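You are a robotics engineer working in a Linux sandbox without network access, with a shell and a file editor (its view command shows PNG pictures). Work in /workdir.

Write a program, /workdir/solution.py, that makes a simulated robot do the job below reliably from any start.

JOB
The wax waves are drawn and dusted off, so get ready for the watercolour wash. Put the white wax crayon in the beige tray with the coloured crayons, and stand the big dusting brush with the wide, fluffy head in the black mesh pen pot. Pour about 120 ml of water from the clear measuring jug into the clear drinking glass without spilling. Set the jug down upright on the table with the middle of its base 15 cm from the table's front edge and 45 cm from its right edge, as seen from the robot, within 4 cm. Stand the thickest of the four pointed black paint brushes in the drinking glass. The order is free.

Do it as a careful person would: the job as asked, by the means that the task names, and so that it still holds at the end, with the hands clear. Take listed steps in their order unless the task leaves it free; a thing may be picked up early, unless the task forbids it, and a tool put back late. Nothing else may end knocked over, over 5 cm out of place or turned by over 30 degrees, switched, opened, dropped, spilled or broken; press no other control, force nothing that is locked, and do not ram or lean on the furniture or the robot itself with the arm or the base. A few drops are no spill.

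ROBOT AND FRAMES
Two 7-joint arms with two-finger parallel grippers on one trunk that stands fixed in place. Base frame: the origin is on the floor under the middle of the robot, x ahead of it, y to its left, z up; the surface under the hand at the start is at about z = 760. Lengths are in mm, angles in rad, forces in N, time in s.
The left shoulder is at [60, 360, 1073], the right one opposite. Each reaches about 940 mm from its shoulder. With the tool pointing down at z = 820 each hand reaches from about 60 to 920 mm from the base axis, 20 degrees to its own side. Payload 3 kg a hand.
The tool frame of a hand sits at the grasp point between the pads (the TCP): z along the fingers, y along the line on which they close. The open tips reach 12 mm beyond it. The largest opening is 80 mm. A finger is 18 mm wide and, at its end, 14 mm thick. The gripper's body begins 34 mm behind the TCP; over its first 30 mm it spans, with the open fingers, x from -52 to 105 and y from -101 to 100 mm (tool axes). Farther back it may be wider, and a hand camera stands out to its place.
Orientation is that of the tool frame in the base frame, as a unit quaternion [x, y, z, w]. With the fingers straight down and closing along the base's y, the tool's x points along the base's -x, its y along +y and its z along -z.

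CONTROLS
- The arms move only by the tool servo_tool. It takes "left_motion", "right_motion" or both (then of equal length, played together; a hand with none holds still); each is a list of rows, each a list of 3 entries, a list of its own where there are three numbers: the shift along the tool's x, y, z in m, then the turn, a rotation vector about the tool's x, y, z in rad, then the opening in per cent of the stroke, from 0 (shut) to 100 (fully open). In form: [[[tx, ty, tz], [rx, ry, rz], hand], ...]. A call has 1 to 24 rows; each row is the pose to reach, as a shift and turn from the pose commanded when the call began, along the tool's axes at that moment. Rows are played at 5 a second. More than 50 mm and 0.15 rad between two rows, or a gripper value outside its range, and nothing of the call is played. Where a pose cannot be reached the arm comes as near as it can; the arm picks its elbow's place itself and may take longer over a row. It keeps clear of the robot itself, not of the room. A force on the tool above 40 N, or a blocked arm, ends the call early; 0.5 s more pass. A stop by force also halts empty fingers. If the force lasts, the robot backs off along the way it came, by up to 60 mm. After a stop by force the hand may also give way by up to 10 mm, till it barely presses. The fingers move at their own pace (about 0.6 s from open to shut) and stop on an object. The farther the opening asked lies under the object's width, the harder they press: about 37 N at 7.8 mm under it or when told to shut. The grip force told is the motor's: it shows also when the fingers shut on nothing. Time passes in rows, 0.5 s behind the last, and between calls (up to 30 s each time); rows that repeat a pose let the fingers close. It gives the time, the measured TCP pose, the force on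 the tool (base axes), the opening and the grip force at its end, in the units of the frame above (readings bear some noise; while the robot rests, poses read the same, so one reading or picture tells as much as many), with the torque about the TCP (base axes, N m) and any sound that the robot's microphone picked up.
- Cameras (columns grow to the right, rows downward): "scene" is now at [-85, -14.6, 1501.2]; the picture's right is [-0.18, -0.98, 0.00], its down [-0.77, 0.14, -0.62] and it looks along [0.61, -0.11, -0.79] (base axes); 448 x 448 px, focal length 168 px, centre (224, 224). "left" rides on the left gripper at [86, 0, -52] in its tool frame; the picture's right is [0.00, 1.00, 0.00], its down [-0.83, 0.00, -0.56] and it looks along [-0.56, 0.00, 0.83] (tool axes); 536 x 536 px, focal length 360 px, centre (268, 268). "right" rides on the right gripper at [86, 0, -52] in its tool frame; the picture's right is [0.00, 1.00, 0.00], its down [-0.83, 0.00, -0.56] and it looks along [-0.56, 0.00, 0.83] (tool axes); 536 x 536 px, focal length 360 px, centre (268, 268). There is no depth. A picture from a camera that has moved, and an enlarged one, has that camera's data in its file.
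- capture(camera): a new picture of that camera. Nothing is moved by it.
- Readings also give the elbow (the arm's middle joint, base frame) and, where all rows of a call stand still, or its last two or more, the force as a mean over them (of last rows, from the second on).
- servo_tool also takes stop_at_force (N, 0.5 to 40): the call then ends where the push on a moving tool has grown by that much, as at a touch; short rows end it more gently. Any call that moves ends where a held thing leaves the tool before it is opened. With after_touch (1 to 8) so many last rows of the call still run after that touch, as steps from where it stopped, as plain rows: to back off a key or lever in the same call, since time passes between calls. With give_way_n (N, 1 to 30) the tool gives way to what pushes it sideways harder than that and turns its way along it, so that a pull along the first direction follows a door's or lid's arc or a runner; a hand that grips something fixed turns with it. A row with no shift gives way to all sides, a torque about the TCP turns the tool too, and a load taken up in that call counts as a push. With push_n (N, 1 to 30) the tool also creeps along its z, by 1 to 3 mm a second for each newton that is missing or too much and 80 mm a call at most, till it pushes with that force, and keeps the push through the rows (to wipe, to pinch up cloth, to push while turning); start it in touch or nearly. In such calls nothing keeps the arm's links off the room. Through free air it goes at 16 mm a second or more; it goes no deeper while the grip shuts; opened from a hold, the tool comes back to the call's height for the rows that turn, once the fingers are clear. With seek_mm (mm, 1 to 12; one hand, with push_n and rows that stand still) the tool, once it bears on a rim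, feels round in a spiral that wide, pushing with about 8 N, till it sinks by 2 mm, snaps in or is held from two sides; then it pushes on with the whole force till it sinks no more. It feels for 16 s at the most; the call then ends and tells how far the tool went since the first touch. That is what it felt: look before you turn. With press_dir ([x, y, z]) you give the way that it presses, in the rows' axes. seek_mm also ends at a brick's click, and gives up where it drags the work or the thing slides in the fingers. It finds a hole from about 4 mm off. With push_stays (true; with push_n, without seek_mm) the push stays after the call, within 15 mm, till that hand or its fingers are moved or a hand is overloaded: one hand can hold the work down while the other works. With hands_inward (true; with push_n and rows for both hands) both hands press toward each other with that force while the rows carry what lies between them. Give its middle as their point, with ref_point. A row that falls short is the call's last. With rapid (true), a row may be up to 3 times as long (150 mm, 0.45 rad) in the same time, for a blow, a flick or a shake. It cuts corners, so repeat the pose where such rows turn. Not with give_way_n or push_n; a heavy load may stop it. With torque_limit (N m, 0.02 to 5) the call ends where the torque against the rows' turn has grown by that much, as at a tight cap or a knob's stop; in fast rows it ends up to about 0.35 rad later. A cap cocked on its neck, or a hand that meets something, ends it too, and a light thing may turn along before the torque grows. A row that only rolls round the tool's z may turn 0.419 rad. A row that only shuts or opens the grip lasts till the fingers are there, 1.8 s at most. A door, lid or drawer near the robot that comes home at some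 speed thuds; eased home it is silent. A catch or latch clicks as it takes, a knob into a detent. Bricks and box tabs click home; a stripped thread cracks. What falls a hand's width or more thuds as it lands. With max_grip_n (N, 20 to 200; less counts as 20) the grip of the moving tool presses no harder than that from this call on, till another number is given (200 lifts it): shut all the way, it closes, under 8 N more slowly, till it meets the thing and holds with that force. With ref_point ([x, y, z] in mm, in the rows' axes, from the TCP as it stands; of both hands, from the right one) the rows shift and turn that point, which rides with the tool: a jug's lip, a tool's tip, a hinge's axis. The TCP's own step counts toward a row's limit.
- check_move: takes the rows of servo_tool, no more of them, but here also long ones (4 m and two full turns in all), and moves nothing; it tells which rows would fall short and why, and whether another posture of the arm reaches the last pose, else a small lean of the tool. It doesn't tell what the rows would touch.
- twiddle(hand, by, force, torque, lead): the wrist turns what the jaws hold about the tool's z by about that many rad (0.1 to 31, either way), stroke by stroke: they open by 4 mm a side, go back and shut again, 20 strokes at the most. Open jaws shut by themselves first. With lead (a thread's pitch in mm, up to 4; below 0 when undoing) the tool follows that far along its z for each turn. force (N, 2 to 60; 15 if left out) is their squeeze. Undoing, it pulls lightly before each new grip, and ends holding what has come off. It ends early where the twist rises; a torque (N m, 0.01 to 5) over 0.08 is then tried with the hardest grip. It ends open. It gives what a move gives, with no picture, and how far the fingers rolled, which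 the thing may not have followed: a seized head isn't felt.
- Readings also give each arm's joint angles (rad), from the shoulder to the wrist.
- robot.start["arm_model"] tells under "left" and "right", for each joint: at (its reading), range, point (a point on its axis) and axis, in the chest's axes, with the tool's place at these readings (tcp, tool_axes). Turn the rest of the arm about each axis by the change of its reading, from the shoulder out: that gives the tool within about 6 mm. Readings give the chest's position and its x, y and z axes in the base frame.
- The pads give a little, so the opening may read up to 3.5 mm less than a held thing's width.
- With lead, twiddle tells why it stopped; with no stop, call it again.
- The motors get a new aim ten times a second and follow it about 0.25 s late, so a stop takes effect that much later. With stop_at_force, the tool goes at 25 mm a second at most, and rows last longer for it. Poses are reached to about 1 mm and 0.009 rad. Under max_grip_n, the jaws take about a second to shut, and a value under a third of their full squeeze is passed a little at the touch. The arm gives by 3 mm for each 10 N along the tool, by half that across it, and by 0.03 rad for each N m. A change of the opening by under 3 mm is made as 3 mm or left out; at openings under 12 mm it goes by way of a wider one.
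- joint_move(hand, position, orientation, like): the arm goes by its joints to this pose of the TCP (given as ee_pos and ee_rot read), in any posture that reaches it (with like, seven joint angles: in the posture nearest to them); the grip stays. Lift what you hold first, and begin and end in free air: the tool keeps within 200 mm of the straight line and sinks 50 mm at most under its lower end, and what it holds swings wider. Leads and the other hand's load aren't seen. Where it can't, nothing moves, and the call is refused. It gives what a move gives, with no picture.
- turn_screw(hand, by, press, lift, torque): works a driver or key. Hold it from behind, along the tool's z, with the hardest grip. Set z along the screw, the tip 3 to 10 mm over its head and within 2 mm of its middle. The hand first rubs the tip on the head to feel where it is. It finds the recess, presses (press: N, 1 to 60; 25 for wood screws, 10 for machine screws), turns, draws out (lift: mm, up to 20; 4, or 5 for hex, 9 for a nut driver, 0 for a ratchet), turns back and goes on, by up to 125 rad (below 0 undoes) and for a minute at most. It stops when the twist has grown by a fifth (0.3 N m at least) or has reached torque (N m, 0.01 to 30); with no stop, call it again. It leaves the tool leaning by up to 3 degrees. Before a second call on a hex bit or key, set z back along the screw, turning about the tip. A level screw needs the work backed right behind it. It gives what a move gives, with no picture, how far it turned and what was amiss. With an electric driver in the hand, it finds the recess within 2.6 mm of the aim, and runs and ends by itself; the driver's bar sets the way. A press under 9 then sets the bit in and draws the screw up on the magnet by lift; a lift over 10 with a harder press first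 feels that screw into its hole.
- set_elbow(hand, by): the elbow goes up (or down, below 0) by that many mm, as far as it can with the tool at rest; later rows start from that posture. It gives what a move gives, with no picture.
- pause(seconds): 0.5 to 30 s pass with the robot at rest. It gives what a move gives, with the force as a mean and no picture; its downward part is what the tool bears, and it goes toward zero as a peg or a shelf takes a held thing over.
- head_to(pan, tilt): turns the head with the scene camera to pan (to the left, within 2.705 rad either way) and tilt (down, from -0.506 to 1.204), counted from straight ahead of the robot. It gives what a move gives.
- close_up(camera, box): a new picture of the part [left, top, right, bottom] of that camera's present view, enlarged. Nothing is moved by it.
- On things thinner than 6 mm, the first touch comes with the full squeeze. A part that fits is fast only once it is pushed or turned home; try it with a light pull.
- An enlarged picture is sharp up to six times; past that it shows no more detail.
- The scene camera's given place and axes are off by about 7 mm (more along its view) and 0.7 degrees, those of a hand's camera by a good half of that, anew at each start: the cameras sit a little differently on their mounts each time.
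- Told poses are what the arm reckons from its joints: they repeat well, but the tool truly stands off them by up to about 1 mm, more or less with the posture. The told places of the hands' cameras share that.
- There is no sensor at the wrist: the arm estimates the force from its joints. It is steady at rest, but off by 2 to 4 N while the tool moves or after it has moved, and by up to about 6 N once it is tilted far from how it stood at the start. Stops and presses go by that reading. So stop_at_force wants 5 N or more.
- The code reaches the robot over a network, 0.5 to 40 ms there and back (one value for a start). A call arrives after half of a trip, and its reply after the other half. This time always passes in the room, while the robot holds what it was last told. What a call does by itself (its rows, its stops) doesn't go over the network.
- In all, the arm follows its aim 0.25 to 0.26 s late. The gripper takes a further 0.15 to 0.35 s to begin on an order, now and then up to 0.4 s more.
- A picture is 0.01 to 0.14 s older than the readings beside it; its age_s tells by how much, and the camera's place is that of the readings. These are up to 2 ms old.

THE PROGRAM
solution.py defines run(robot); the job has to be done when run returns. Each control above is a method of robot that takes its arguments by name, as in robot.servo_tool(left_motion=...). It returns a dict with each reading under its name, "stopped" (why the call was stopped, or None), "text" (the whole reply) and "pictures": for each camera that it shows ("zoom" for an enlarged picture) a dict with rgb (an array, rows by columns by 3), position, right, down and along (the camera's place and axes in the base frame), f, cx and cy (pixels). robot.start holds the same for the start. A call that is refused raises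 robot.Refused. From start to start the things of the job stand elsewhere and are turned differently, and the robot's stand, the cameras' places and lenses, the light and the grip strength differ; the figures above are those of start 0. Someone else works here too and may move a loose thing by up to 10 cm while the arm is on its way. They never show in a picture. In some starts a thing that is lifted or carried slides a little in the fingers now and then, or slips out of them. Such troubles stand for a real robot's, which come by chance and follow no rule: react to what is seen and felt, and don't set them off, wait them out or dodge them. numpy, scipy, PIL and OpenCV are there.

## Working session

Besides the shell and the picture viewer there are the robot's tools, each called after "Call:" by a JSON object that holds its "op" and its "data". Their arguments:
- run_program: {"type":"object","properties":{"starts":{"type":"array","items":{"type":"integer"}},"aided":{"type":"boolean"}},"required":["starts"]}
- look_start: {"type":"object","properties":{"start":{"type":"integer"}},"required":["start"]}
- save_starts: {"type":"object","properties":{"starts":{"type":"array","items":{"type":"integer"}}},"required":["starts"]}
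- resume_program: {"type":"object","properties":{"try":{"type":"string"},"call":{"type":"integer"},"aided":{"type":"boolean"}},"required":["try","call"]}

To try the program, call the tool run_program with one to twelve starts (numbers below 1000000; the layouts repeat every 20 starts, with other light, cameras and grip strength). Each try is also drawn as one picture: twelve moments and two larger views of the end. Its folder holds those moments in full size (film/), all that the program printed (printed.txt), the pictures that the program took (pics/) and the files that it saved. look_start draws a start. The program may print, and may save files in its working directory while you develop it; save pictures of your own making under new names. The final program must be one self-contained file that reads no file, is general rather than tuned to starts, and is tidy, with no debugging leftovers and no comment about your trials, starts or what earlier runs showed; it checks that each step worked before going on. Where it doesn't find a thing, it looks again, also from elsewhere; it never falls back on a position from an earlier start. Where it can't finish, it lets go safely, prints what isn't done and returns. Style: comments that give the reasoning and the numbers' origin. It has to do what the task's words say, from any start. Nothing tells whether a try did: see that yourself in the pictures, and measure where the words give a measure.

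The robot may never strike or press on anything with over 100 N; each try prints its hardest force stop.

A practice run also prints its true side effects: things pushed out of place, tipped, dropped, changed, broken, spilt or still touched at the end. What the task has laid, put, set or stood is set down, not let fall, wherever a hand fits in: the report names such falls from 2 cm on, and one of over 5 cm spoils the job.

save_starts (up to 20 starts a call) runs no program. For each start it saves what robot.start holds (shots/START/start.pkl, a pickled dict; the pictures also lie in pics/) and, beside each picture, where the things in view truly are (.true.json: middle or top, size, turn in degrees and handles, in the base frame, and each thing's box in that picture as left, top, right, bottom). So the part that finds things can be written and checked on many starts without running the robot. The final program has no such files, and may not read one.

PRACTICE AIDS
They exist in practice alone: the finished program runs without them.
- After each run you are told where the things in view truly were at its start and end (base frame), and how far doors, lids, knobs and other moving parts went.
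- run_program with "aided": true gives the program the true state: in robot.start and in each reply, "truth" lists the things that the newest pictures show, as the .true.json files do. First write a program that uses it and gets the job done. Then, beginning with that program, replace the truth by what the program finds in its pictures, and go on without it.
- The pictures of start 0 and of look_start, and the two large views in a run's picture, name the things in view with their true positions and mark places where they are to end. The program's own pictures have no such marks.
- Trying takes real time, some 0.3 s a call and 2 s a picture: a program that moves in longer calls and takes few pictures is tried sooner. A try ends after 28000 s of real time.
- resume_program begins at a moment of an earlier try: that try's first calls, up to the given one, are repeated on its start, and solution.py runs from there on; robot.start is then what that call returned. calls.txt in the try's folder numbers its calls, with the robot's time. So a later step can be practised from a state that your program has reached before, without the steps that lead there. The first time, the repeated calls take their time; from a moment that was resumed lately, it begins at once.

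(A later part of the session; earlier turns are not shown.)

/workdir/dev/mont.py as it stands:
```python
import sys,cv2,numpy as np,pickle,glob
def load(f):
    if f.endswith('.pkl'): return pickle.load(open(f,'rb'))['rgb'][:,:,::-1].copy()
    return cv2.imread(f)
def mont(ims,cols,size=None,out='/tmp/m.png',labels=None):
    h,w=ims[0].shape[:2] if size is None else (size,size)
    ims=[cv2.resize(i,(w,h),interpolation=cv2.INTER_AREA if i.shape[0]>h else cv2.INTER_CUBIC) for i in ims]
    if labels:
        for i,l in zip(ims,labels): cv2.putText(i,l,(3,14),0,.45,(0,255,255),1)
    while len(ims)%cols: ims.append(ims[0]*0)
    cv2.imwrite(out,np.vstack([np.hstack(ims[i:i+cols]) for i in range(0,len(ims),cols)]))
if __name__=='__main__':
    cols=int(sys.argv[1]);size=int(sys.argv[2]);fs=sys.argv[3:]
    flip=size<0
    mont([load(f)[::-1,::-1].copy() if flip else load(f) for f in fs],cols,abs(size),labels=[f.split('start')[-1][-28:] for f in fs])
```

```bash
cd /workdir/dev; ls ../runs/039_start299/pics | grep png | tr '\n' ' '; echo; awk '$1>=72 && $1<=112' ../runs/039_start299/calls.txt | tr '\n' ';'; echo; echo;  ls ../runs/039_start294/pics | grep png | head -60 | tr '\n' ' '; echo; awk '$1>=100 && $1<=175' ../runs/039_start294/calls.txt | tr '\n' ';'
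```

```text
000_left.png 000_right.png 000_scene.png 003_left.png 006_right.png 010_right.png 013_right.png 017_left.png 022_left.png 026_left.png 035_left.png 044_left.png 047_left.png 055_zoom.png 056_left.png 062_zoom.png 068_left.png 069_zoom.png 079_right.png 080_left.png 086_left.png 102_zoom.png 106_zoom.png 111_zoom.png 120_left.png 121_right.png 126_left.png 138_zoom.png 141_zoom.png 143_zoom.png 145_zoom.png 146_zoom.png 148_zoom.png 150_zoom.png 153_zoom.png 155_zoom.png 157_zoom.png 159_zoom.png 161_zoom.png 164_zoom.png 166_zoom.png 168_zoom.png 170_zoom.png 172_zoom.png 174_zoom.png 177_zoom.png 179_zoom.png 181_zoom.png 182_zoom.png 193_zoom.png 202_zoom.png 210_right.png 211_left.png 217_left.png 226_zoom.png 231_zoom.png 235_zoom.png 243_zoom.png 
72 149.0 s servo_tool;73 149.2 s check_move;74 154.5 s servo_tool;75 159.8 s servo_tool;76 159.9 s check_move;77 160.3 s servo_tool;78 160.3 s check_move;79 164.3 s servo_tool;80 166.8 s servo_tool;81 166.9 s check_move;82 169.8 s servo_tool;83 169.8 s close_up;84 170.9 s check_move;85 176.3 s servo_tool;86 177.6 s servo_tool;87 177.6 s close_up;88 177.9 s check_move;89 183.3 s servo_tool;90 185.2 s servo_tool;91 185.3 s close_up;92 186.9 s check_move;93 192.2 s servo_tool;94 194.3 s servo_tool;95 194.6 s check_move;96 197.5 s servo_tool;97 197.8 s check_move;98 203.1 s servo_tool;99 203.2 s capture;100 203.5 s capture;101 204.3 s servo_tool;102 208.3 s servo_tool;103 210.4 s servo_tool;104 210.4 s capture;105 212.9 s servo_tool;106 214.7 s servo_tool;107 214.8 s check_move;108 220.2 s servo_tool;109 220.4 s check_move;110 224.9 s servo_tool;111 225.1 s check_move;112 230.4 s servo_tool;

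000_left.png 000_right.png 000_scene.png 003_left.png 006_right.png 010_right.png 013_right.png 017_left.png 022_left.png 026_left.png 035_left.png 044_left.png 047_left.png 055_zoom.png 056_left.png 062_zoom.png 068_left.png 069_zoom.png 080_right.png 081_left.png 087_left.png 099_zoom.png 107_zoom.png 111_zoom.png 122_left.png 123_right.png 127_left.png 141_zoom.png 146_zoom.png 158_left.png 159_right.png 166_zoom.png 170_zoom.png 175_zoom.png 180_left.png 183_right.png 186_right.png 190_right.png 193_left.png 197_left.png 200_left.png 206_zoom.png 210_zoom.png 215_zoom.png 224_right.png 225_left.png 229_right.png 240_zoom.png 245_zoom.png 248_zoom.png 255_left.png 258_right.png 261_right.png 264_right.png 267_left.png 271_left.png 275_left.png 281_zoom.png 286_zoom.png 289_zoom.png 
100 211.5 s capture;101 212.3 s servo_tool;102 216.3 s servo_tool;103 218.4 s servo_tool;104 218.4 s capture;105 221.3 s servo_tool;106 223.8 s servo_tool;107 224.1 s check_move;108 227.4 s servo_tool;109 227.8 s check_move;110 230.0 s servo_tool;111 230.0 s check_move;112 235.3 s servo_tool;113 236.3 s servo_tool;114 236.6 s check_move;115 241.3 s servo_tool;116 241.3 s close_up;117 241.9 s check_move;118 247.7 s servo_tool;119 250.8 s servo_tool;120 250.8 s close_up;121 251.3 s check_move;122 256.6 s servo_tool;123 259.0 s servo_tool;124 261.1 s joint_move;125 263.5 s servo_tool;126 263.5 s check_move;127 268.9 s servo_tool;128 269.7 s servo_tool;129 269.8 s check_move;130 273.1 s servo_tool;131 273.2 s capture;132 274.4 s capture;133 274.6 s check_move;134 280.0 s servo_tool;135 280.7 s servo_tool;136 281.1 s check_move;137 283.8 s servo_tool;138 283.8 s close_up;139 284.9 s check_move;140 290.2 s servo_tool;141 291.6 s servo_tool;142 291.6 s close_up;143 292.8 s check_move;144 298.1 s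 servo_tool;145 302.6 s servo_tool;146 302.6 s close_up;147 303.9 s check_move;148 307.9 s servo_tool;149 307.9 s check_move;150 310.8 s servo_tool;151 310.8 s capture;152 310.9 s check_move;153 314.8 s servo_tool;154 314.8 s capture;155 314.8 s check_move;156 318.2 s servo_tool;157 318.2 s capture;158 318.2 s check_move;159 321.8 s servo_tool;160 321.8 s capture;161 321.8 s check_move;162 325.0 s servo_tool;163 325.0 s capture;164 325.1 s check_move;165 330.4 s servo_tool;166 331.7 s servo_tool;167 331.7 s capture;168 331.8 s check_move;169 335.9 s servo_tool;170 335.9 s capture;171 341.3 s check_move;172 345.0 s servo_tool;173 345.5 s check_move;174 348.8 s servo_tool;175 348.8 s close_up;
```

```bash
cd /workdir/dev; P=../runs/039_start299/pics; python mont.py 3 -500 $P/080_left.png $P/086_left.png $P/102_zoom.png $P/106_zoom.png $P/111_zoom.png $P/235_zoom.png; cp /tmp/m.png /tmp/m299.png; P=../runs/039_start294/pics; python mont.py 4 -400 $P/122_left.png $P/123_right.png $P/127_left.png $P/141_zoom.png $P/146_zoom.png $P/158_left.png $P/159_right.png $P/166_zoom.png $P/206_zoom.png $P/224_right.png $P/225_left.png $P/229_right.png
```

```text
(no output)
```

View /tmp/m299.png

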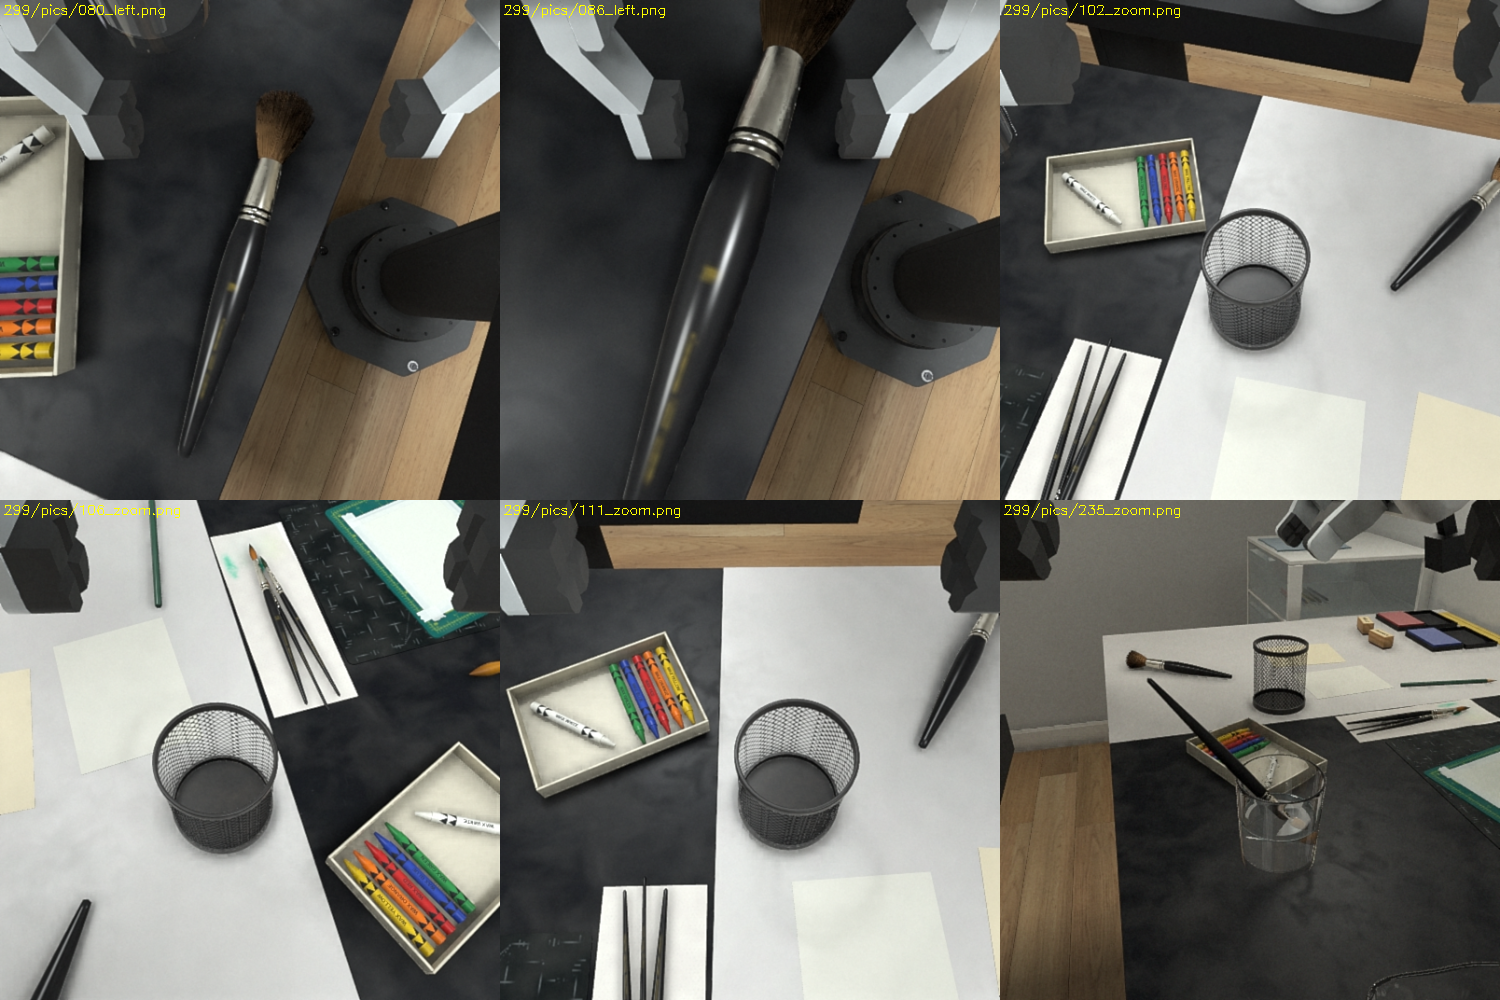

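View /tmp/m.png

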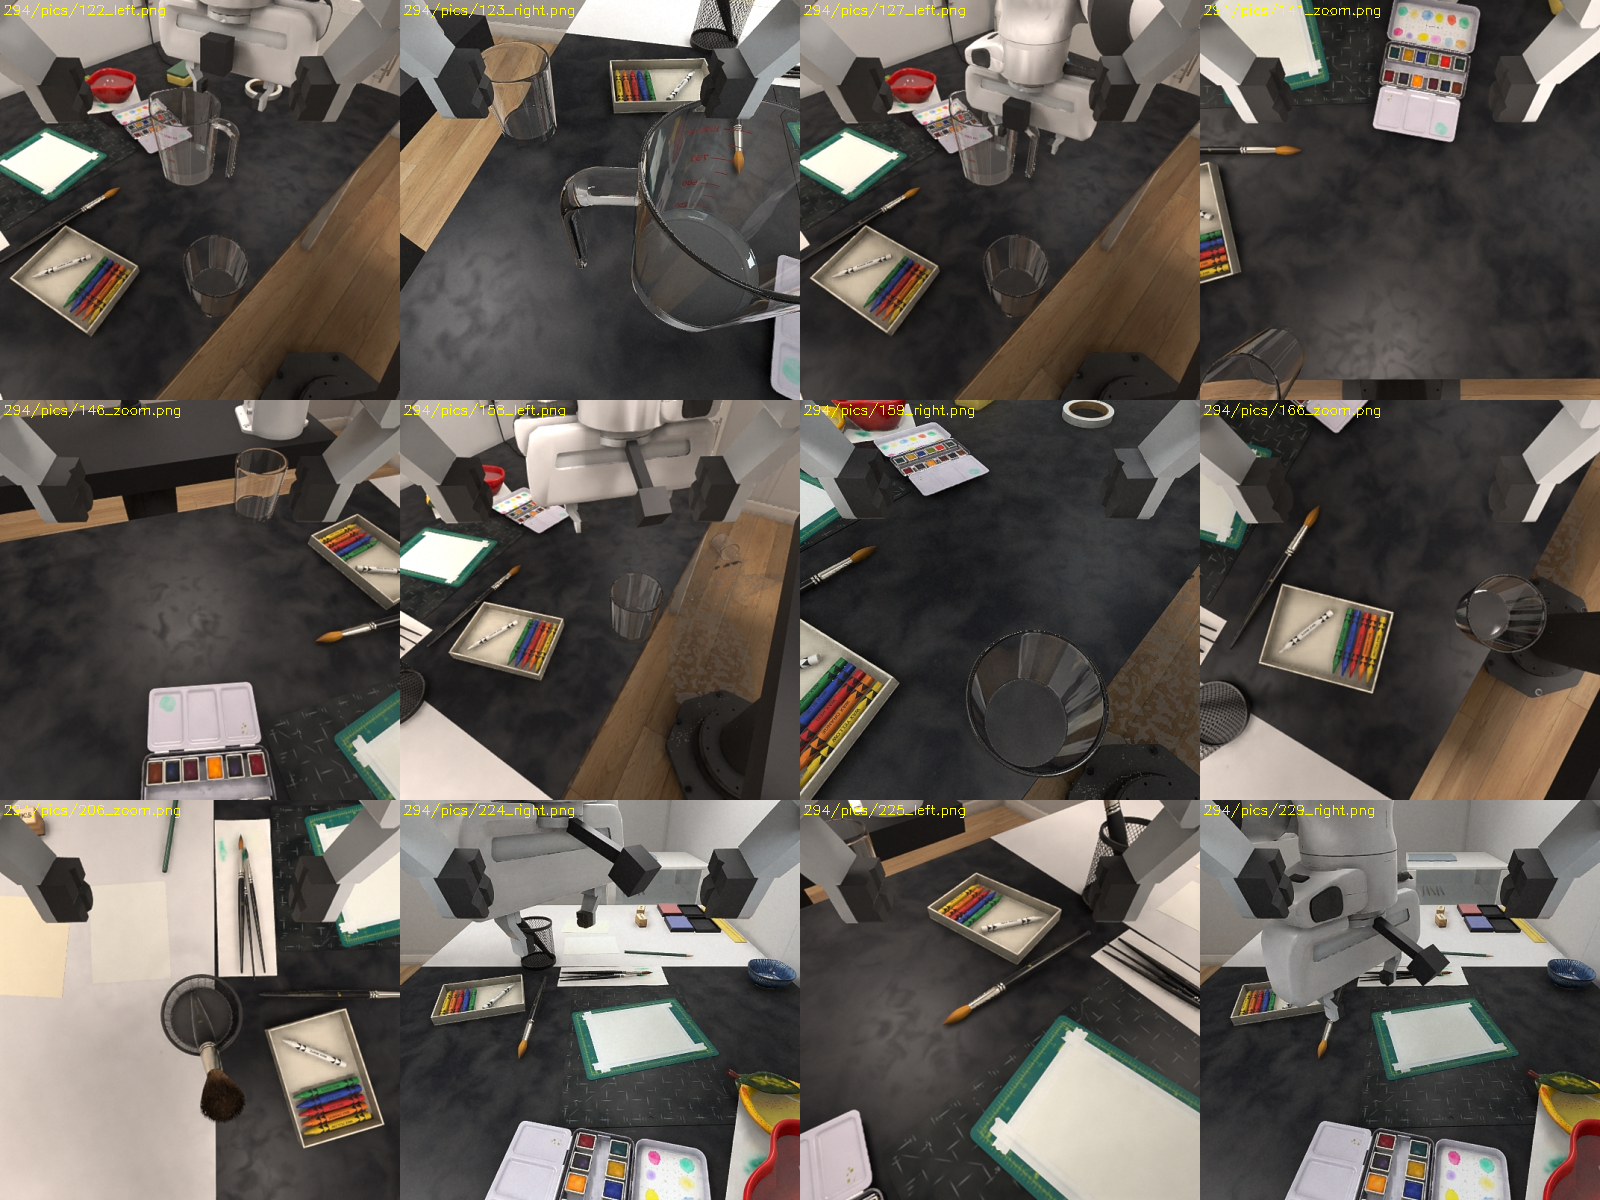

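```bash
cd /workdir; wc -l src/*.py; cat src/h_jobs.py
```

```text
   159 src/a_geometry.py
   333 src/b_vision.py
   133 src/c_things.py
    98 src/d_table.py
    43 src/e_water.py
   188 src/f_arm.py
   248 src/g_bench.py
   794 src/h_jobs.py
  1996 total


# ------------------------------------------------------------------ carrying a thing somewhere

DRAW_BACK = frame(-55 * Z)  # takes the open fingers clear of what they held


@dataclass
class Grasp:
    tool: np.ndarray
    held: np.ndarray  # the thing's pose in the tool frame once the fingers are shut
    width: float      # of the thing, between the fingers
    opening: float    # of the fingers on the way down
    cost: float


class Job:
    """What all four jobs share: pick a thing up, line it up under the other hand's camera, set it down.

    A job gives its grasps(), and deliveries(hand, held) as costs and paths, each a few
    tool poses that begin in free air.
    """
    release_margin = 34.0    # how much wider than the thing the fingers open to let go
    slide_axis = X           # along which, in its own frame, the thing may slide in the fingers
    slides = range(-45, 46, 3)
    depths = (-6, 0, 6)      # by which it may roll along the fingers
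    wobble = (0.7, 2, 0.7)   # degrees by which the pads let it sit otherwise, about the tool's axes
    overtravel = 2.0         # how far under its reckoned seat to feel for the real one
    feel_under = 0.0         # how far under a low grasp to feel for the surface
    first_lift = 15.0        # no higher than needed to try the grip

    def __init__(self, bench, thing, home):
        self.bench, self.thing, self.home = bench, thing, home
        self.hands = (bench.left, bench.right)
        self.alarmed = False
        self.taken_at = self.taken_as = None  # the tool's pose, and the thing's in the tool, when the fingers shut

    def path_costs(self, hand, held, paths, but=()):
        """The arm has to reach along the paths, and hand and load have to fit there."""
        bench = self.bench
        return (bench.reach_cost(hand, np.concatenate([paths, paths[:, -1:] @ DRAW_BACK], 1))
                + bench.room_cost(paths, hand_balls(50), (self.thing, *but))
                + bench.room_cost(paths, balls_at(held, self.thing.balls), (self.thing, self.home))
                + np.where(lowest(balls_at(paths, PALM_BALLS)).min(1) < 22, np.inf, 0))

    # ---- picking up

    def approach(self, deliveries):
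        """Hover over the best grasp from which the thing can be delivered; the hand and the grasp's index."""
        bench, grasps = self.bench, self.grasps()
        tools, helds = np.array([grasp.tool for grasp in grasps]), np.array([grasp.held for grasp in grasps])
        paths = np.stack([raised(tools, HOVER), raised(tools, HOVER / 2), tools], 1)
        squared_up = gap(balls_at(tools @ helds, self.thing.balls), bench.obstacles([self.thing]))
        room = {opening: bench.room_cost(paths, hand_balls(opening, opening / 2, 6), [self.thing])  # as they shut, too
                for opening in {grasp.opening for grasp in grasps}}
        costs = ([grasp.cost + room[grasp.opening][index] for index, grasp in enumerate(grasps)]
                 + np.where(lowest(balls_at(tools, PALM_BALLS)) < 22, np.inf, 0)  # clears flat clutter
                 + np.where(squared_up < min(5, squared_up[0] - 1), np.inf, 0))
        for hand in self.hands:
            bench.park(hand.other)
            here, total, onward = costs + bench.reach_cost(hand, paths[:, ::2]), np.full(len(costs), np.inf), {}
            for index in np.argsort(here):
                key = helds[index].round(2).tobytes()
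                if np.isinf(here[index]) or here[index] > total.min() + 1.5:  # a few runners-up are enough
                    break
                if key not in onward:
                    onward[key] = deliveries(hand, helds[index])[0].min()
                total[index] = here[index] + onward[key]
            hand.set_opening(80)
            index = bench.go_to_best(hand, total, paths)
            if index is not None:
                return hand, index
        return None, None

    def look_before_grasp(self, hand):
        """See whether the thing, or a tall one by it, has been moved; returns those that are not to be seen."""
        bench, tip, missing, before = self.bench, place(hand.pose()), [], self.thing.pose
        tall = [thing for thing in (bench.glass, bench.pot, bench.jug)
                if thing in bench.known() and thing.distance(tip) < 250]
        if tall and bench.aim(hand.other, np.mean([place(thing.pose) for thing in tall], 0) + 60 * Z, (420, 500),
                              (50, 35, 65), also_see=[place(thing.pose) + 90 * Z for thing in tall]):
            view = hand.other.look()
            missing = [thing for thing in tall if not bench.spot(thing, [view])]
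        view = hand.look()
        if self.thing in tall:  # its own camera sees too little of it for a search, but is the more exact
            if self.thing.distance(place(before)) < 8:
                self.thing.pose = before  # from the side, streaks of light on the jug may pass for its handle
            seen = bench.confirm(self.thing, view, self.thing.parts)
        else:  # the far end of a brush may be out of the picture
            seen = (bench.spot(self.thing, [view])
                    or bench.confirm(self.thing, view, in_sight(self.thing.parts, view, self.thing.pose)))
        return [thing for thing in missing if thing is not self.thing] + [self.thing] * (not seen)

    def pick_up(self, deliveries):
        """Returns the hand that holds the thing, or None if no grasp suits these deliveries."""
        sought = []
        for _ in range(6):
            hand, index = self.approach(deliveries)
            if hand is None:
                return None
            before = {thing: thing.pose for thing in self.bench.known()}
            missing = [thing for thing in self.look_before_grasp(hand) if thing not in sought]
            for thing in missing:
                self.bench.find(thing, needed=thing is self.thing)
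                sought.append(thing)
            # Up to 8 mm is the error of the earlier look; after a larger shift another grasp may be better.
            if not missing and all(thing.shift(pose, thing.pose) < 8 for thing, pose in before.items()):
                self.take(hand, self.grasps()[index])
                return hand
        raise Trouble(f"the {self.thing.name} is not where it was seen")

    def just_moved(self, hand):
        """A last look before the fingers shut."""
        return self.bench.has_moved(self.thing, hand.other.look())

    def take(self, hand, grasp):
        """Feel down to the grasp, shut the fingers, and check by their opening that they have the thing."""
        tool = grasp.tool

        def back_out(reason):
            hand.set_opening(grasp.opening)
            hand.move(raised(tool, HOVER), 12.0)
            raise Trouble(reason)

        hand.set_opening(grasp.opening)
        hand.move(raised(tool, HOVER))
        if hand.feel_toward(raised(tool, 8)) > 2:
            back_out(f"the hand met something on its way down to the {self.thing.name}")
        if hand.feel_toward(raised(tool, -self.feel_under if tip_height(tool) < 10 else 0), 1.5):
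            hand.move(raised(hand.pose(), 1.0))  # the tips touched down; they must not drag as they shut
        self.alarmed = not self.alarmed and self.just_moved(hand)  # twice in a row, it would be the view's fault
        if self.alarmed:
            back_out(f"the {self.thing.name} has been moved")
        self.thing.fallen = True  # unless the fingers get it, they may have knocked it
        try:
            hand.set_opening(0)
        except Trouble as trouble:
            back_out(str(trouble))
        if not 0.75 * grasp.width - 3.5 < hand.opening() < grasp.width + 4:  # the pads give by up to 3.5 mm
            back_out(f"the fingers did not get the {self.thing.name}")
        hand.load, hand.held, hand.width = self.thing, grasp.held, hand.opening()
        self.taken_at, self.taken_as, self.thing.fallen, self.thing.perch = hand.pose(), grasp.held, False, frame()
        hand.move(raised(hand.pose(), self.first_lift), 4.0)

    # ---- lining up and setting down

    def possible_holds(self, hand, held, turns, slides, depths=(0,)):
        """Poses of the load if it has turned or slid between the pads; and a weight for each."""
        options = np.array(list(itertools.product(turns, slides, depths)))
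        poses = [frame(depth * Z) @ turn(angle * DEG * Y) @ held @ frame(slide * self.slide_axis)
                 for angle, slide, depth in options]
        return hand.pose() @ np.array(poses), 1 - 0.003 * np.abs(options).sum(1)

    def side_parts(self):
        """What shows of the thing from the side, where a steel ferrule mirrors the dark table."""
        return [part for part in self.thing.parts if part.kind != "white"]

    def measure_hold(self, hand, view, near=None):
        """Fit how the load sits in the fingers; more quickly near a known hold. Tells whether the view shows it.

        No fit starts from the last one's result, or their errors would add up.
        """
        parts = in_sight(self.side_parts(), view, hand.pose() @ hand.held)
        if len(parts) < 2:
            return False
        if near is None:
            poses, weights = self.possible_holds(hand, self.taken_as, range(-30, 31), self.slides, self.depths)
        else:
            poses, weights = self.possible_holds(hand, near, range(-12, 13, 2), range(-12, 13, 4))
        pose, match = best_fit(parts, [view], poses, 6 if near is None else 1,
                               (2, 1.5, 2), np.array(self.wobble) * DEG, hand.pose(), weights)
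        if match < 0.8 * self.thing.least_score:  # the background is busier than the table
            return False
        hand.held = inverse(hand.pose()) @ pose
        return True

    def toward_watcher(self, hand):
        """The bearing from the thing's home at which the other hand is most at ease."""
        return azimuth(hand.other.arm.points[0] + 350 * X - place(self.home.pose))

    def watch(self, hand, path, shun):
        """Aim the other hand's camera from the side at where the load goes; the point and reach to enlarge."""
        middle = carried(path[0] @ hand.held, self.thing.balls[:, :3]).mean(0)
        target = place(path[-1] @ hand.held) * [1, 1, 0] + Z * (TABLE + 130)  # half way up to the hand
        side = azimuth(path[0][:3, 1])
        aimed = self.bench.aim(hand.other, target, (430, 520, 620), (30, 42),
                               lambda bearing: 3 * np.sin(bearing - side) ** 4 + shun(bearing),
                               [middle - 30 * Z], path)
        return (target, 210) if aimed else None

    def line_up(self, hand, deliveries, watch, home):
        """Hover at the start of a delivery, and correct till the load and its home are seen to match it.

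        Returns the delivery's index, its path, and what the other hand's camera is to enlarge.
        """
        bench, index, window, poor_bearings = self.bench, None, None, []
        for _ in range(7):
            (costs, paths), chosen = deliveries(hand, hand.held), index
            effort = [0.3 * apart(hand.pose(), path[0])[1] + (k != chosen) for k, path in enumerate(paths)]
            index = bench.go_to_best(hand, costs + effort, paths)
            window = window if index == chosen else None
            if index is None:
                if not bench.park(hand.other):
                    raise Trouble(f"the arm finds no way to take the {self.thing.name} there")
                continue
            window = window or watch(hand, paths[index], lambda bearing: sum(
                4 * ramp(np.cos(bearing - poor), 0.7, 1) for poor in poor_bearings))
            if window is None:
                continue
            view, held, home_pose = hand.other.look(*window), hand.held, home and home.pose
            home_seen, hold_seen = home is None or bench.spot(home, [view]), self.measure_hold(hand, view)
            if not home_seen and poor_bearings:
                hand.move(raised(hand.pose(), 100))
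                bench.look_for(home, hand.other)
            if not home_seen or not (hold_seen or poor_bearings):
                poor_bearings.append(azimuth(place(view.told) - window[0]))
                window = None
                continue
            home_shift = home.shift(home_pose, home.pose) if home else 0.0
            if home_shift < 8 and self.thing.shift(held, hand.held) < 12:  # small enough to correct unseen
                path = deliveries(hand, hand.held)[1][index]
                hand.move(path[0], 10.0)
                return index, path, window
            window = window if home_shift < 25 else None
        raise Trouble(f"the {self.thing.name} could not be lined up")

    def set_down(self, hand, path, window=None):
        """Feel down along the path till the load bears on something, let go and draw the fingers back.

        Given a window, the other hand's camera makes sure that the load's home is still under it.
        """
        way_back = [path[0]]

        def back_out(reason):
            for pose in way_back[::-1]:
                hand.move(pose, 8.0)
            raise Trouble(reason)

        for pose in (*path[1:-1], raised(path[-1], 10)):
            if hand.feel_toward(pose) > 5:
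                back_out(f"the {self.thing.name} met something on its way down")
            way_back.append(pose)
        tips_free = tip_height(path[-1]) - 4  # they would drag on the table, or the tray's floor, as they open
        hand.feel_toward(raised(path[-1], -min(self.overtravel, tips_free)), 1.5)
        if window and self.bench.has_moved(self.home, hand.other.look(*window)):
            back_out(f"the {self.home.name} has been moved")
        self.release(hand)

    def release(self, hand):
        self.thing.pose, hand.load = hand.pose() @ hand.held, None
        hand.set_opening(min(80, hand.width + self.release_margin))
        hand.move(hand.pose() @ DRAW_BACK, 12.0)

    def bare_under(self, poses):
        """How much of the table is bare under the thing, at each of these poses."""
        outline = self.thing.balls[::1 + len(self.thing.balls) // 40, :3]
        return np.array([self.bench.bare_share(points) for points in carried(poses, outline)])

    def site_costs(self, hand, poses):
        """Of resting places for the thing: on the bare table, with room to pick it up by the best grasp."""
        bench, thing, grasps = self.bench, self.thing, self.grasps()
        bare, least = self.bare_under(poses), min(grasp.cost for grasp in grasps)
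        on_table = balls_at(poses, thing.balls)[..., 0].min(1) > place(bench.corner)[0] + 15
        tools = [poses[:, None] @ inverse(grasp.held) for grasp in grasps if grasp.cost == least]
        again = np.min([bench.reach_cost(hand, tool) + bench.room_cost(tool, hand_balls(80), [thing])
< truncated lines 276-521 >
...25.0  # then the hand points down at 43 degrees over the cup


class PaintBrushJob(BrushJob):
    """Bristles down, in the water; held by the handle, high enough to keep the fingers over the rim."""
    title = "stand the thick paint brush in the glass"
    foot, stations, least_standing = 113.0, (-20, -5, -35, -50, -65, 10, 40, 65), 0.72
    best_pitch = -25.0


# One finger inside the wall, one outside the handle: the jug cannot nod in this grip as it tilts.
# It is as deep as leaves 2 mm between the gripper's body and the rim.
HANDLE_GRIPS = np.array([frame([79, 0, 113]) @ turn(side * np.pi / 2 * Z) @ DOWN for side in (1, -1)])


class JugShift(Job):
    """Where no hand can get at its handle, the jug is first drawn along the table by its rim."""
    first_lift = 4.0  # with the leading edge of its base off the table, it cannot tip over that edge

    def __init__(self, jug_job):
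        super().__init__(jug_job.bench, jug_job.thing, None)
        self.jug_job, self.hands = jug_job, jug_job.hands

    def grasps(self):
        """Clear of the handle and the spout; a hand that leans along the rim reaches closer to its shoulder."""
        options = list(itertools.product((45, -45, 75, -75, 105, -105, 135, -135), (0, 25, -25), (90, -90)))
        grips = [turn(around * DEG * Z) @ frame([57, 0, 133]) @ turn(lean * DEG * X) @ turn(yaw * DEG * Z) @ DOWN
                 for around, lean, yaw in options]
        return [Grasp(self.thing.pose @ grip, inverse(grip), 3.0, 50.0, 10 * (1 + grip[2, 2])) for grip in grips]

    def deliveries(self, hand, held):
        """Straight toward the fingers, so that the jug trails, and far enough to free the handle."""
        way = unit(place(inverse(held)) * [1, 1, 0])
        poses = np.array([[self.thing.pose @ frame(way * length * share) for share in (0.3, 0.65, 1)]
                          for length in (50, 90, 130, 170)])
        paths = poses @ inverse(held)
        return self.path_costs(hand, held, paths) + self.jug_job.site_costs(hand, poses[:, -1]), paths

    def run(self):
        """Tells whether there was a way."""
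        hand = self.pick_up(self.deliveries)
        if hand is None:
            return False
        costs, paths = self.deliveries(hand, hand.held)
        hand.load, goal = None, paths[costs.argmin()][-1]  # the table still bears it
        try:
            hand.move(raised(goal, self.first_lift), 4.0)
            hand.move(goal, 1.0)
        finally:
            self.thing.pose = hand.pose() @ hand.held
            hand.set_opening(50)
            hand.move(raised(hand.pose(), HOVER), 12.0)
        return True


class JugJob(Job):
    """Pour, watching the level in the glass, and set the jug down at its place."""
    title = "pour the water and set the jug down at its place"
    slide_axis, slides, depths = Z, range(-26, 3, 2), (0,)  # upward, the gripper's body stops its rim
    release_margin, wobble, overtravel = 40.0, (2, 2, 0.7), 6.0
    wanted = 120.0                      # ml
    goal = np.array([150.0, 450.0, 0])  # from the table's front right corner
    dry_tilt = 35.0                     # degrees; the jug would have to be two thirds full to run at this tilt
    empty_tilt = 82.0                   # degrees; its wall is then nearly level
    flow = 19.0                         # ml for each further degree, from the jug's shape

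    def __init__(self, bench):
        super().__init__(bench, bench.jug, bench.glass)
        self.hands = (bench.right, bench.left)
        self.poured = 0.0

    def grasps(self):
        return [Grasp(self.thing.pose @ grip, inverse(grip), 48.0, 80.0, 0.0) for grip in HANDLE_GRIPS]

    def side_parts(self):
        return [*self.thing.parts, ring(50.5, 0.5)]  # its base, which from above shows only through the water

    def bring_within_reach(self):
        return JugShift(self).run()

    def enough(self):
        return self.poured > self.wanted - 7  # the smallest step adds 10 to 15 ml

    def deliveries(self, hand, held):
        return self.places(hand, held) if self.enough() else self.pours(hand, held)

    def tilted(self, bearing, tilt):
        """The jug with its handle toward a bearing, tilted by so many degrees toward the glass.

        Upright, it hangs low and 100 mm clear of the glass. From the dry tilt on, the lip is
        5 mm past the middle, since a dribble runs back under the spout, and as low as leaves
        12 mm between the jug's wall and the glass's rim.
        """
        aside = 130 * heading(bearing) + Z * (LOW_CARRY + JUG_LIP[2])
        over = -5 * heading(bearing) + Z * (92 + max(16, 45 / np.tan((max(tilt, self.dry_tilt) + 3) * DEG)))
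        lip = place(self.home.pose) + aside + (over - aside) * ramp(tilt, 0, self.dry_tilt)
        return frame(lip) @ turn(bearing * Z) @ turn(-tilt * DEG * Y) @ frame(-JUG_LIP)

    def pours(self, hand, held):
        """Best over the bare table, and from the side that lies between where the jug stood and where it goes."""
        there_and_back = (0, 35, 50, 65, 78, 18)
        poses = np.array([[self.tilted(bearing, tilt) for tilt in there_and_back] for bearing in BEARINGS])
        paths, upright = poses @ inverse(held), poses[:, 0]
        way = sum(np.linalg.norm(place(upright) - place(end), axis=1)
                  for end in (self.thing.pose, self.bench.corner @ frame(self.goal)))
        hides_glass = ramp(np.cos(BEARINGS - self.toward_watcher(hand)), 0, 1)
        frontward = 1 - np.cos(BEARINGS)  # there the table ends, and the other hand has little room to watch
        return (self.path_costs(hand, held, paths) + 3 * (1 - self.bare_under(upright))
                + way / 150 + 2 * hides_glass + 2.5 * frontward), paths

    def places(self, hand, held):
        """At the goal, with the handle any way; up to half the tolerance off it if something is too near."""
        offsets = np.vstack([np.zeros(3), 20 * heading(BEARINGS[::4])])
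        spots = carried(self.bench.corner, self.goal + offsets)
        poses = np.array([self.thing.resting(*spot[:2], yaw) for spot in spots for yaw in BEARINGS[::2]])
        paths = np.stack([raised(poses, LOW_CARRY), poses], 1) @ inverse(held)
        room = self.bench.room_cost(poses[:, None], self.thing.balls, [self.thing])
        off_goal = np.repeat(np.linalg.norm(offsets, axis=1), len(BEARINGS[::2]))
        return self.path_costs(hand, held, paths) + room + off_goal / 6, paths

    def watch(self, hand, path, shun):
        """Not from the handle's side: the hand would hide the rim, and the water might pass for the base."""
        handle = azimuth((path[0] @ hand.held)[:3, 0])
        return super().watch(hand, path, lambda bearing: shun(bearing) + 6 * ramp(np.cos(bearing - handle), 0.2, 0.7))

    def watch_glass(self, hand, path, shun):
        """From low down and beside the jug, with the bare dark table behind the glass to show the water."""
        base, handle = place(self.home.pose), azimuth((path[0] @ hand.held)[:3, 0])
        backdrop = np.array([[-x, y, 0] for x in range(60, 200, 20) for y in (-30, 0, 30)])

        def dislike(bearing):
            from_handle = abs(nearest_turn(bearing - handle)) / DEG
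            return (np.interp(from_handle, [45, 70, 100, 135, 180], [12, 1, 0, 0, 3]) + shun(bearing)
                    + 5 * (1 - self.bench.bare_share(carried(frame(base) @ turn(bearing * Z), backdrop))))

        target = base + 110 * Z + 35 * heading(handle)  # toward the jug, so that it shows while it is still aside
        aimed = self.bench.aim(hand.other, target, (380, 320, 450), (22, 30), dislike, [base + 20 * Z], path)
        return (target + 70 * heading(handle), 220) if aimed else None

    @staticmethod
    def tilt_in(hand):
        return np.arccos(min(1, (hand.pose() @ hand.held)[2, 2])) / DEG

    def tilt_to(self, hand, bearing, goal, wait=0):
        """Turn the jug about its lip, 10 degrees a second at most, then hold it for some rows."""
        start = self.tilt_in(hand)
        poses = [self.tilted(bearing, tilt) @ inverse(hand.held)
                 for tilt in np.linspace(start, goal, 3 + int(abs(goal - start) / 2))[1:]]
        hand.follow(straight(hand.pose(), poses[0], 10.0, 0.04) + poses[1:] + poses[-1:] * wait)

    def check_aim(self, hand, window, lined_up):
        """See how the jug sits in the fingers, and that the glass has not been moved. Returns the picture."""
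        glass, view = self.home, hand.other.look(*window)
        self.measure_hold(hand, view, lined_up)
        pose, match = settle(glass, [view], glass.pose)
        if match < 0.75 * glass.least_score or glass.shift(pose, glass.pose) > 8:
            raise Trouble("the glass is no longer in front of the jug")
        return view

    def measure_calm(self, hand, window, before):
        """The millilitres in the glass, from a sharp picture of the still water."""
        glass = self.home
        rough = changed_level(glass, before, hand.other.look(*window))
        level = calm_level(glass, hand.other.look(place(glass.pose) + 46 * Z, 70), rough)
        return volume_at(glass, level)

    def fill(self, hand, bearing):
        """Tilt on in ever smaller steps, and see after each what the glass holds."""
        glass, lined_up, running = self.home, hand.held, False
        window = place(glass.pose) + 120 * Z + 25 * heading(bearing), 155
        before = hand.other.look(*window)
        if self.poured:  # a pour was broken off, and its last step went unmeasured
            self.poured = max(self.poured, self.measure_calm(hand, window, before))
        while not self.enough():
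            early = self.tilt_in(hand) < 48  # it would have to be half full to run yet
            step = 5.0 if early else np.clip(0.7 * (self.wanted - self.poured) / self.flow, 0.5, 2.0)
            if self.tilt_in(hand) + step > self.empty_tilt:
                raise Trouble("the jug is empty")
            self.tilt_to(hand, bearing, self.tilt_in(hand) + step, 0 if early else 6)
            view = self.check_aim(hand, window, lined_up)
            level = changed_level(glass, before, view)
            if level is None and not self.poured:
                before = view  # the latest dry one, since the jug's shadow and reflection move with it
            # Once it runs, each step adds two thirds of the reckoned flow at least, even if ripples hide that.
            self.poured = max(volume_at(glass, level), self.poured + running * 0.65 * self.flow * step)
            running = running or volume_at(glass, level) > 35
            if self.enough():  # stop the flow and let the water calm down, to be sure
                tilt = self.tilt_in(hand)
                self.tilt_to(hand, bearing, tilt - 6, 18)
                self.poured, running = self.measure_calm(hand, window, before), False
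                if not self.enough():
                    self.tilt_to(hand, bearing, tilt)
        print(f"The glass holds about {self.poured:.0f} ml.")

    def pour(self, hand):
        index, _, window = self.line_up(hand, self.pours, self.watch_glass, self.home)
        bearing, lined_up = BEARINGS[index], hand.held
        try:
            for tilt in (12, 24, self.dry_tilt):  # some 30 mm at a time, too little to upset a glass put in the way
                self.tilt_to(hand, bearing, tilt)
                self.check_aim(hand, window, lined_up)
            self.fill(hand, bearing)
        finally:
            if hand.load is not None:
                self.tilt_to(hand, bearing, min(self.dry_tilt, self.tilt_in(hand)), 5)  # the last drops fall in
                self.tilt_to(hand, bearing, 0)

    def at_its_place(self):
        stands = place(inverse(self.bench.corner) @ self.thing.pose)
        print(f"The jug stands {stands[0]:.0f} mm from the front edge and {stands[1]:.0f} mm from the right one.")
        return np.linalg.norm(stands - self.goal) < 30  # of the 40 mm allowed, 10 are kept for the cameras' error

    def run(self):
        bench = self.bench
        if not self.enough():
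            self.pour(self.holder())
        elif not self.in_hand():
            bench.find(self.thing)
            if self.at_its_place():
                return
        hand = self.holder()
        bench.park(hand.other)
        _, path, window = self.line_up(hand, self.places, self.watch, None)
        self.set_down(hand, path)
        hand.move(raised(hand.pose(), 80))
        if not bench.spot(self.thing, [hand.other.look(*window)]):
            bench.find(self.thing)
        if not self.at_its_place():
            raise Trouble("the jug stands off its place")


# ------------------------------------------------------------------ the whole job

def look_round(bench, surveys):
    """Find the table's corner and whatever has not been seen yet, looking again for what is missing."""
    for _ in range(surveys):
        missing = [thing for thing in bench.things if thing.pose is None]
        if bench.corner is not None and not missing:
            return
        bench.survey()
        for thing in missing:
            if not bench.search_table(thing):
                thing.least_score *= 0.94  # it is there somewhere, and in a poor picture nothing matches as well


def attempt(robot, step, tries):
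    """Run a step till it works; tells whether it did."""
    for _ in range(tries):
        try:
            step()
            return True
        except (Trouble, robot.Refused, ValueError, cv2.error) as trouble:  # the last two: a fit that degenerates
            print(f"Trouble: {trouble}.")
            if isinstance(trouble, Lost):
                break
    return False


def carry_out(robot, job):
    """Do a job and leave the hands empty; tells whether it is done."""
    if any(pose is None for pose in (job.bench.corner, job.thing.pose, job.home.pose)):
        return False
    done = attempt(robot, job.run, 5)
    for way, tries in ((job.put_aside, 3), (job.let_go, 1)):
        attempt(robot, lambda: job.in_hand() and way(job.in_hand()), tries)
    return done


def run(robot):
    bench = Bench(robot)
    attempt(robot, lambda: look_round(bench, 3), 2)
    jug_job = JugJob(bench)
    # The dry things go first, so that little is carried past the full glass.
    jobs = [CrayonJob(bench, bench.crayon, bench.tray), DusterJob(bench, bench.duster, bench.pot),
            jug_job, PaintBrushJob(bench, bench.brush, bench.glass)]
    # What fails at first may go once the rest is out of the way, and the jug has to be still at its place.
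    again = [job for job in jobs if not carry_out(robot, job) or job is jug_job]
    attempt(robot, lambda: look_round(bench, 1), 1)
    undone = [job.title for job in again if not carry_out(robot, job)]
    if jug_job.poured > 1.15 * jug_job.wanted:
        undone.append(f"keep the water to about {jug_job.wanted:.0f} ml")
    for hand in (bench.left, bench.right):
        attempt(robot, lambda: bench.park(hand), 2)
    print("Not done: " + "; ".join(undone) + "." if undone else "All done.")
```

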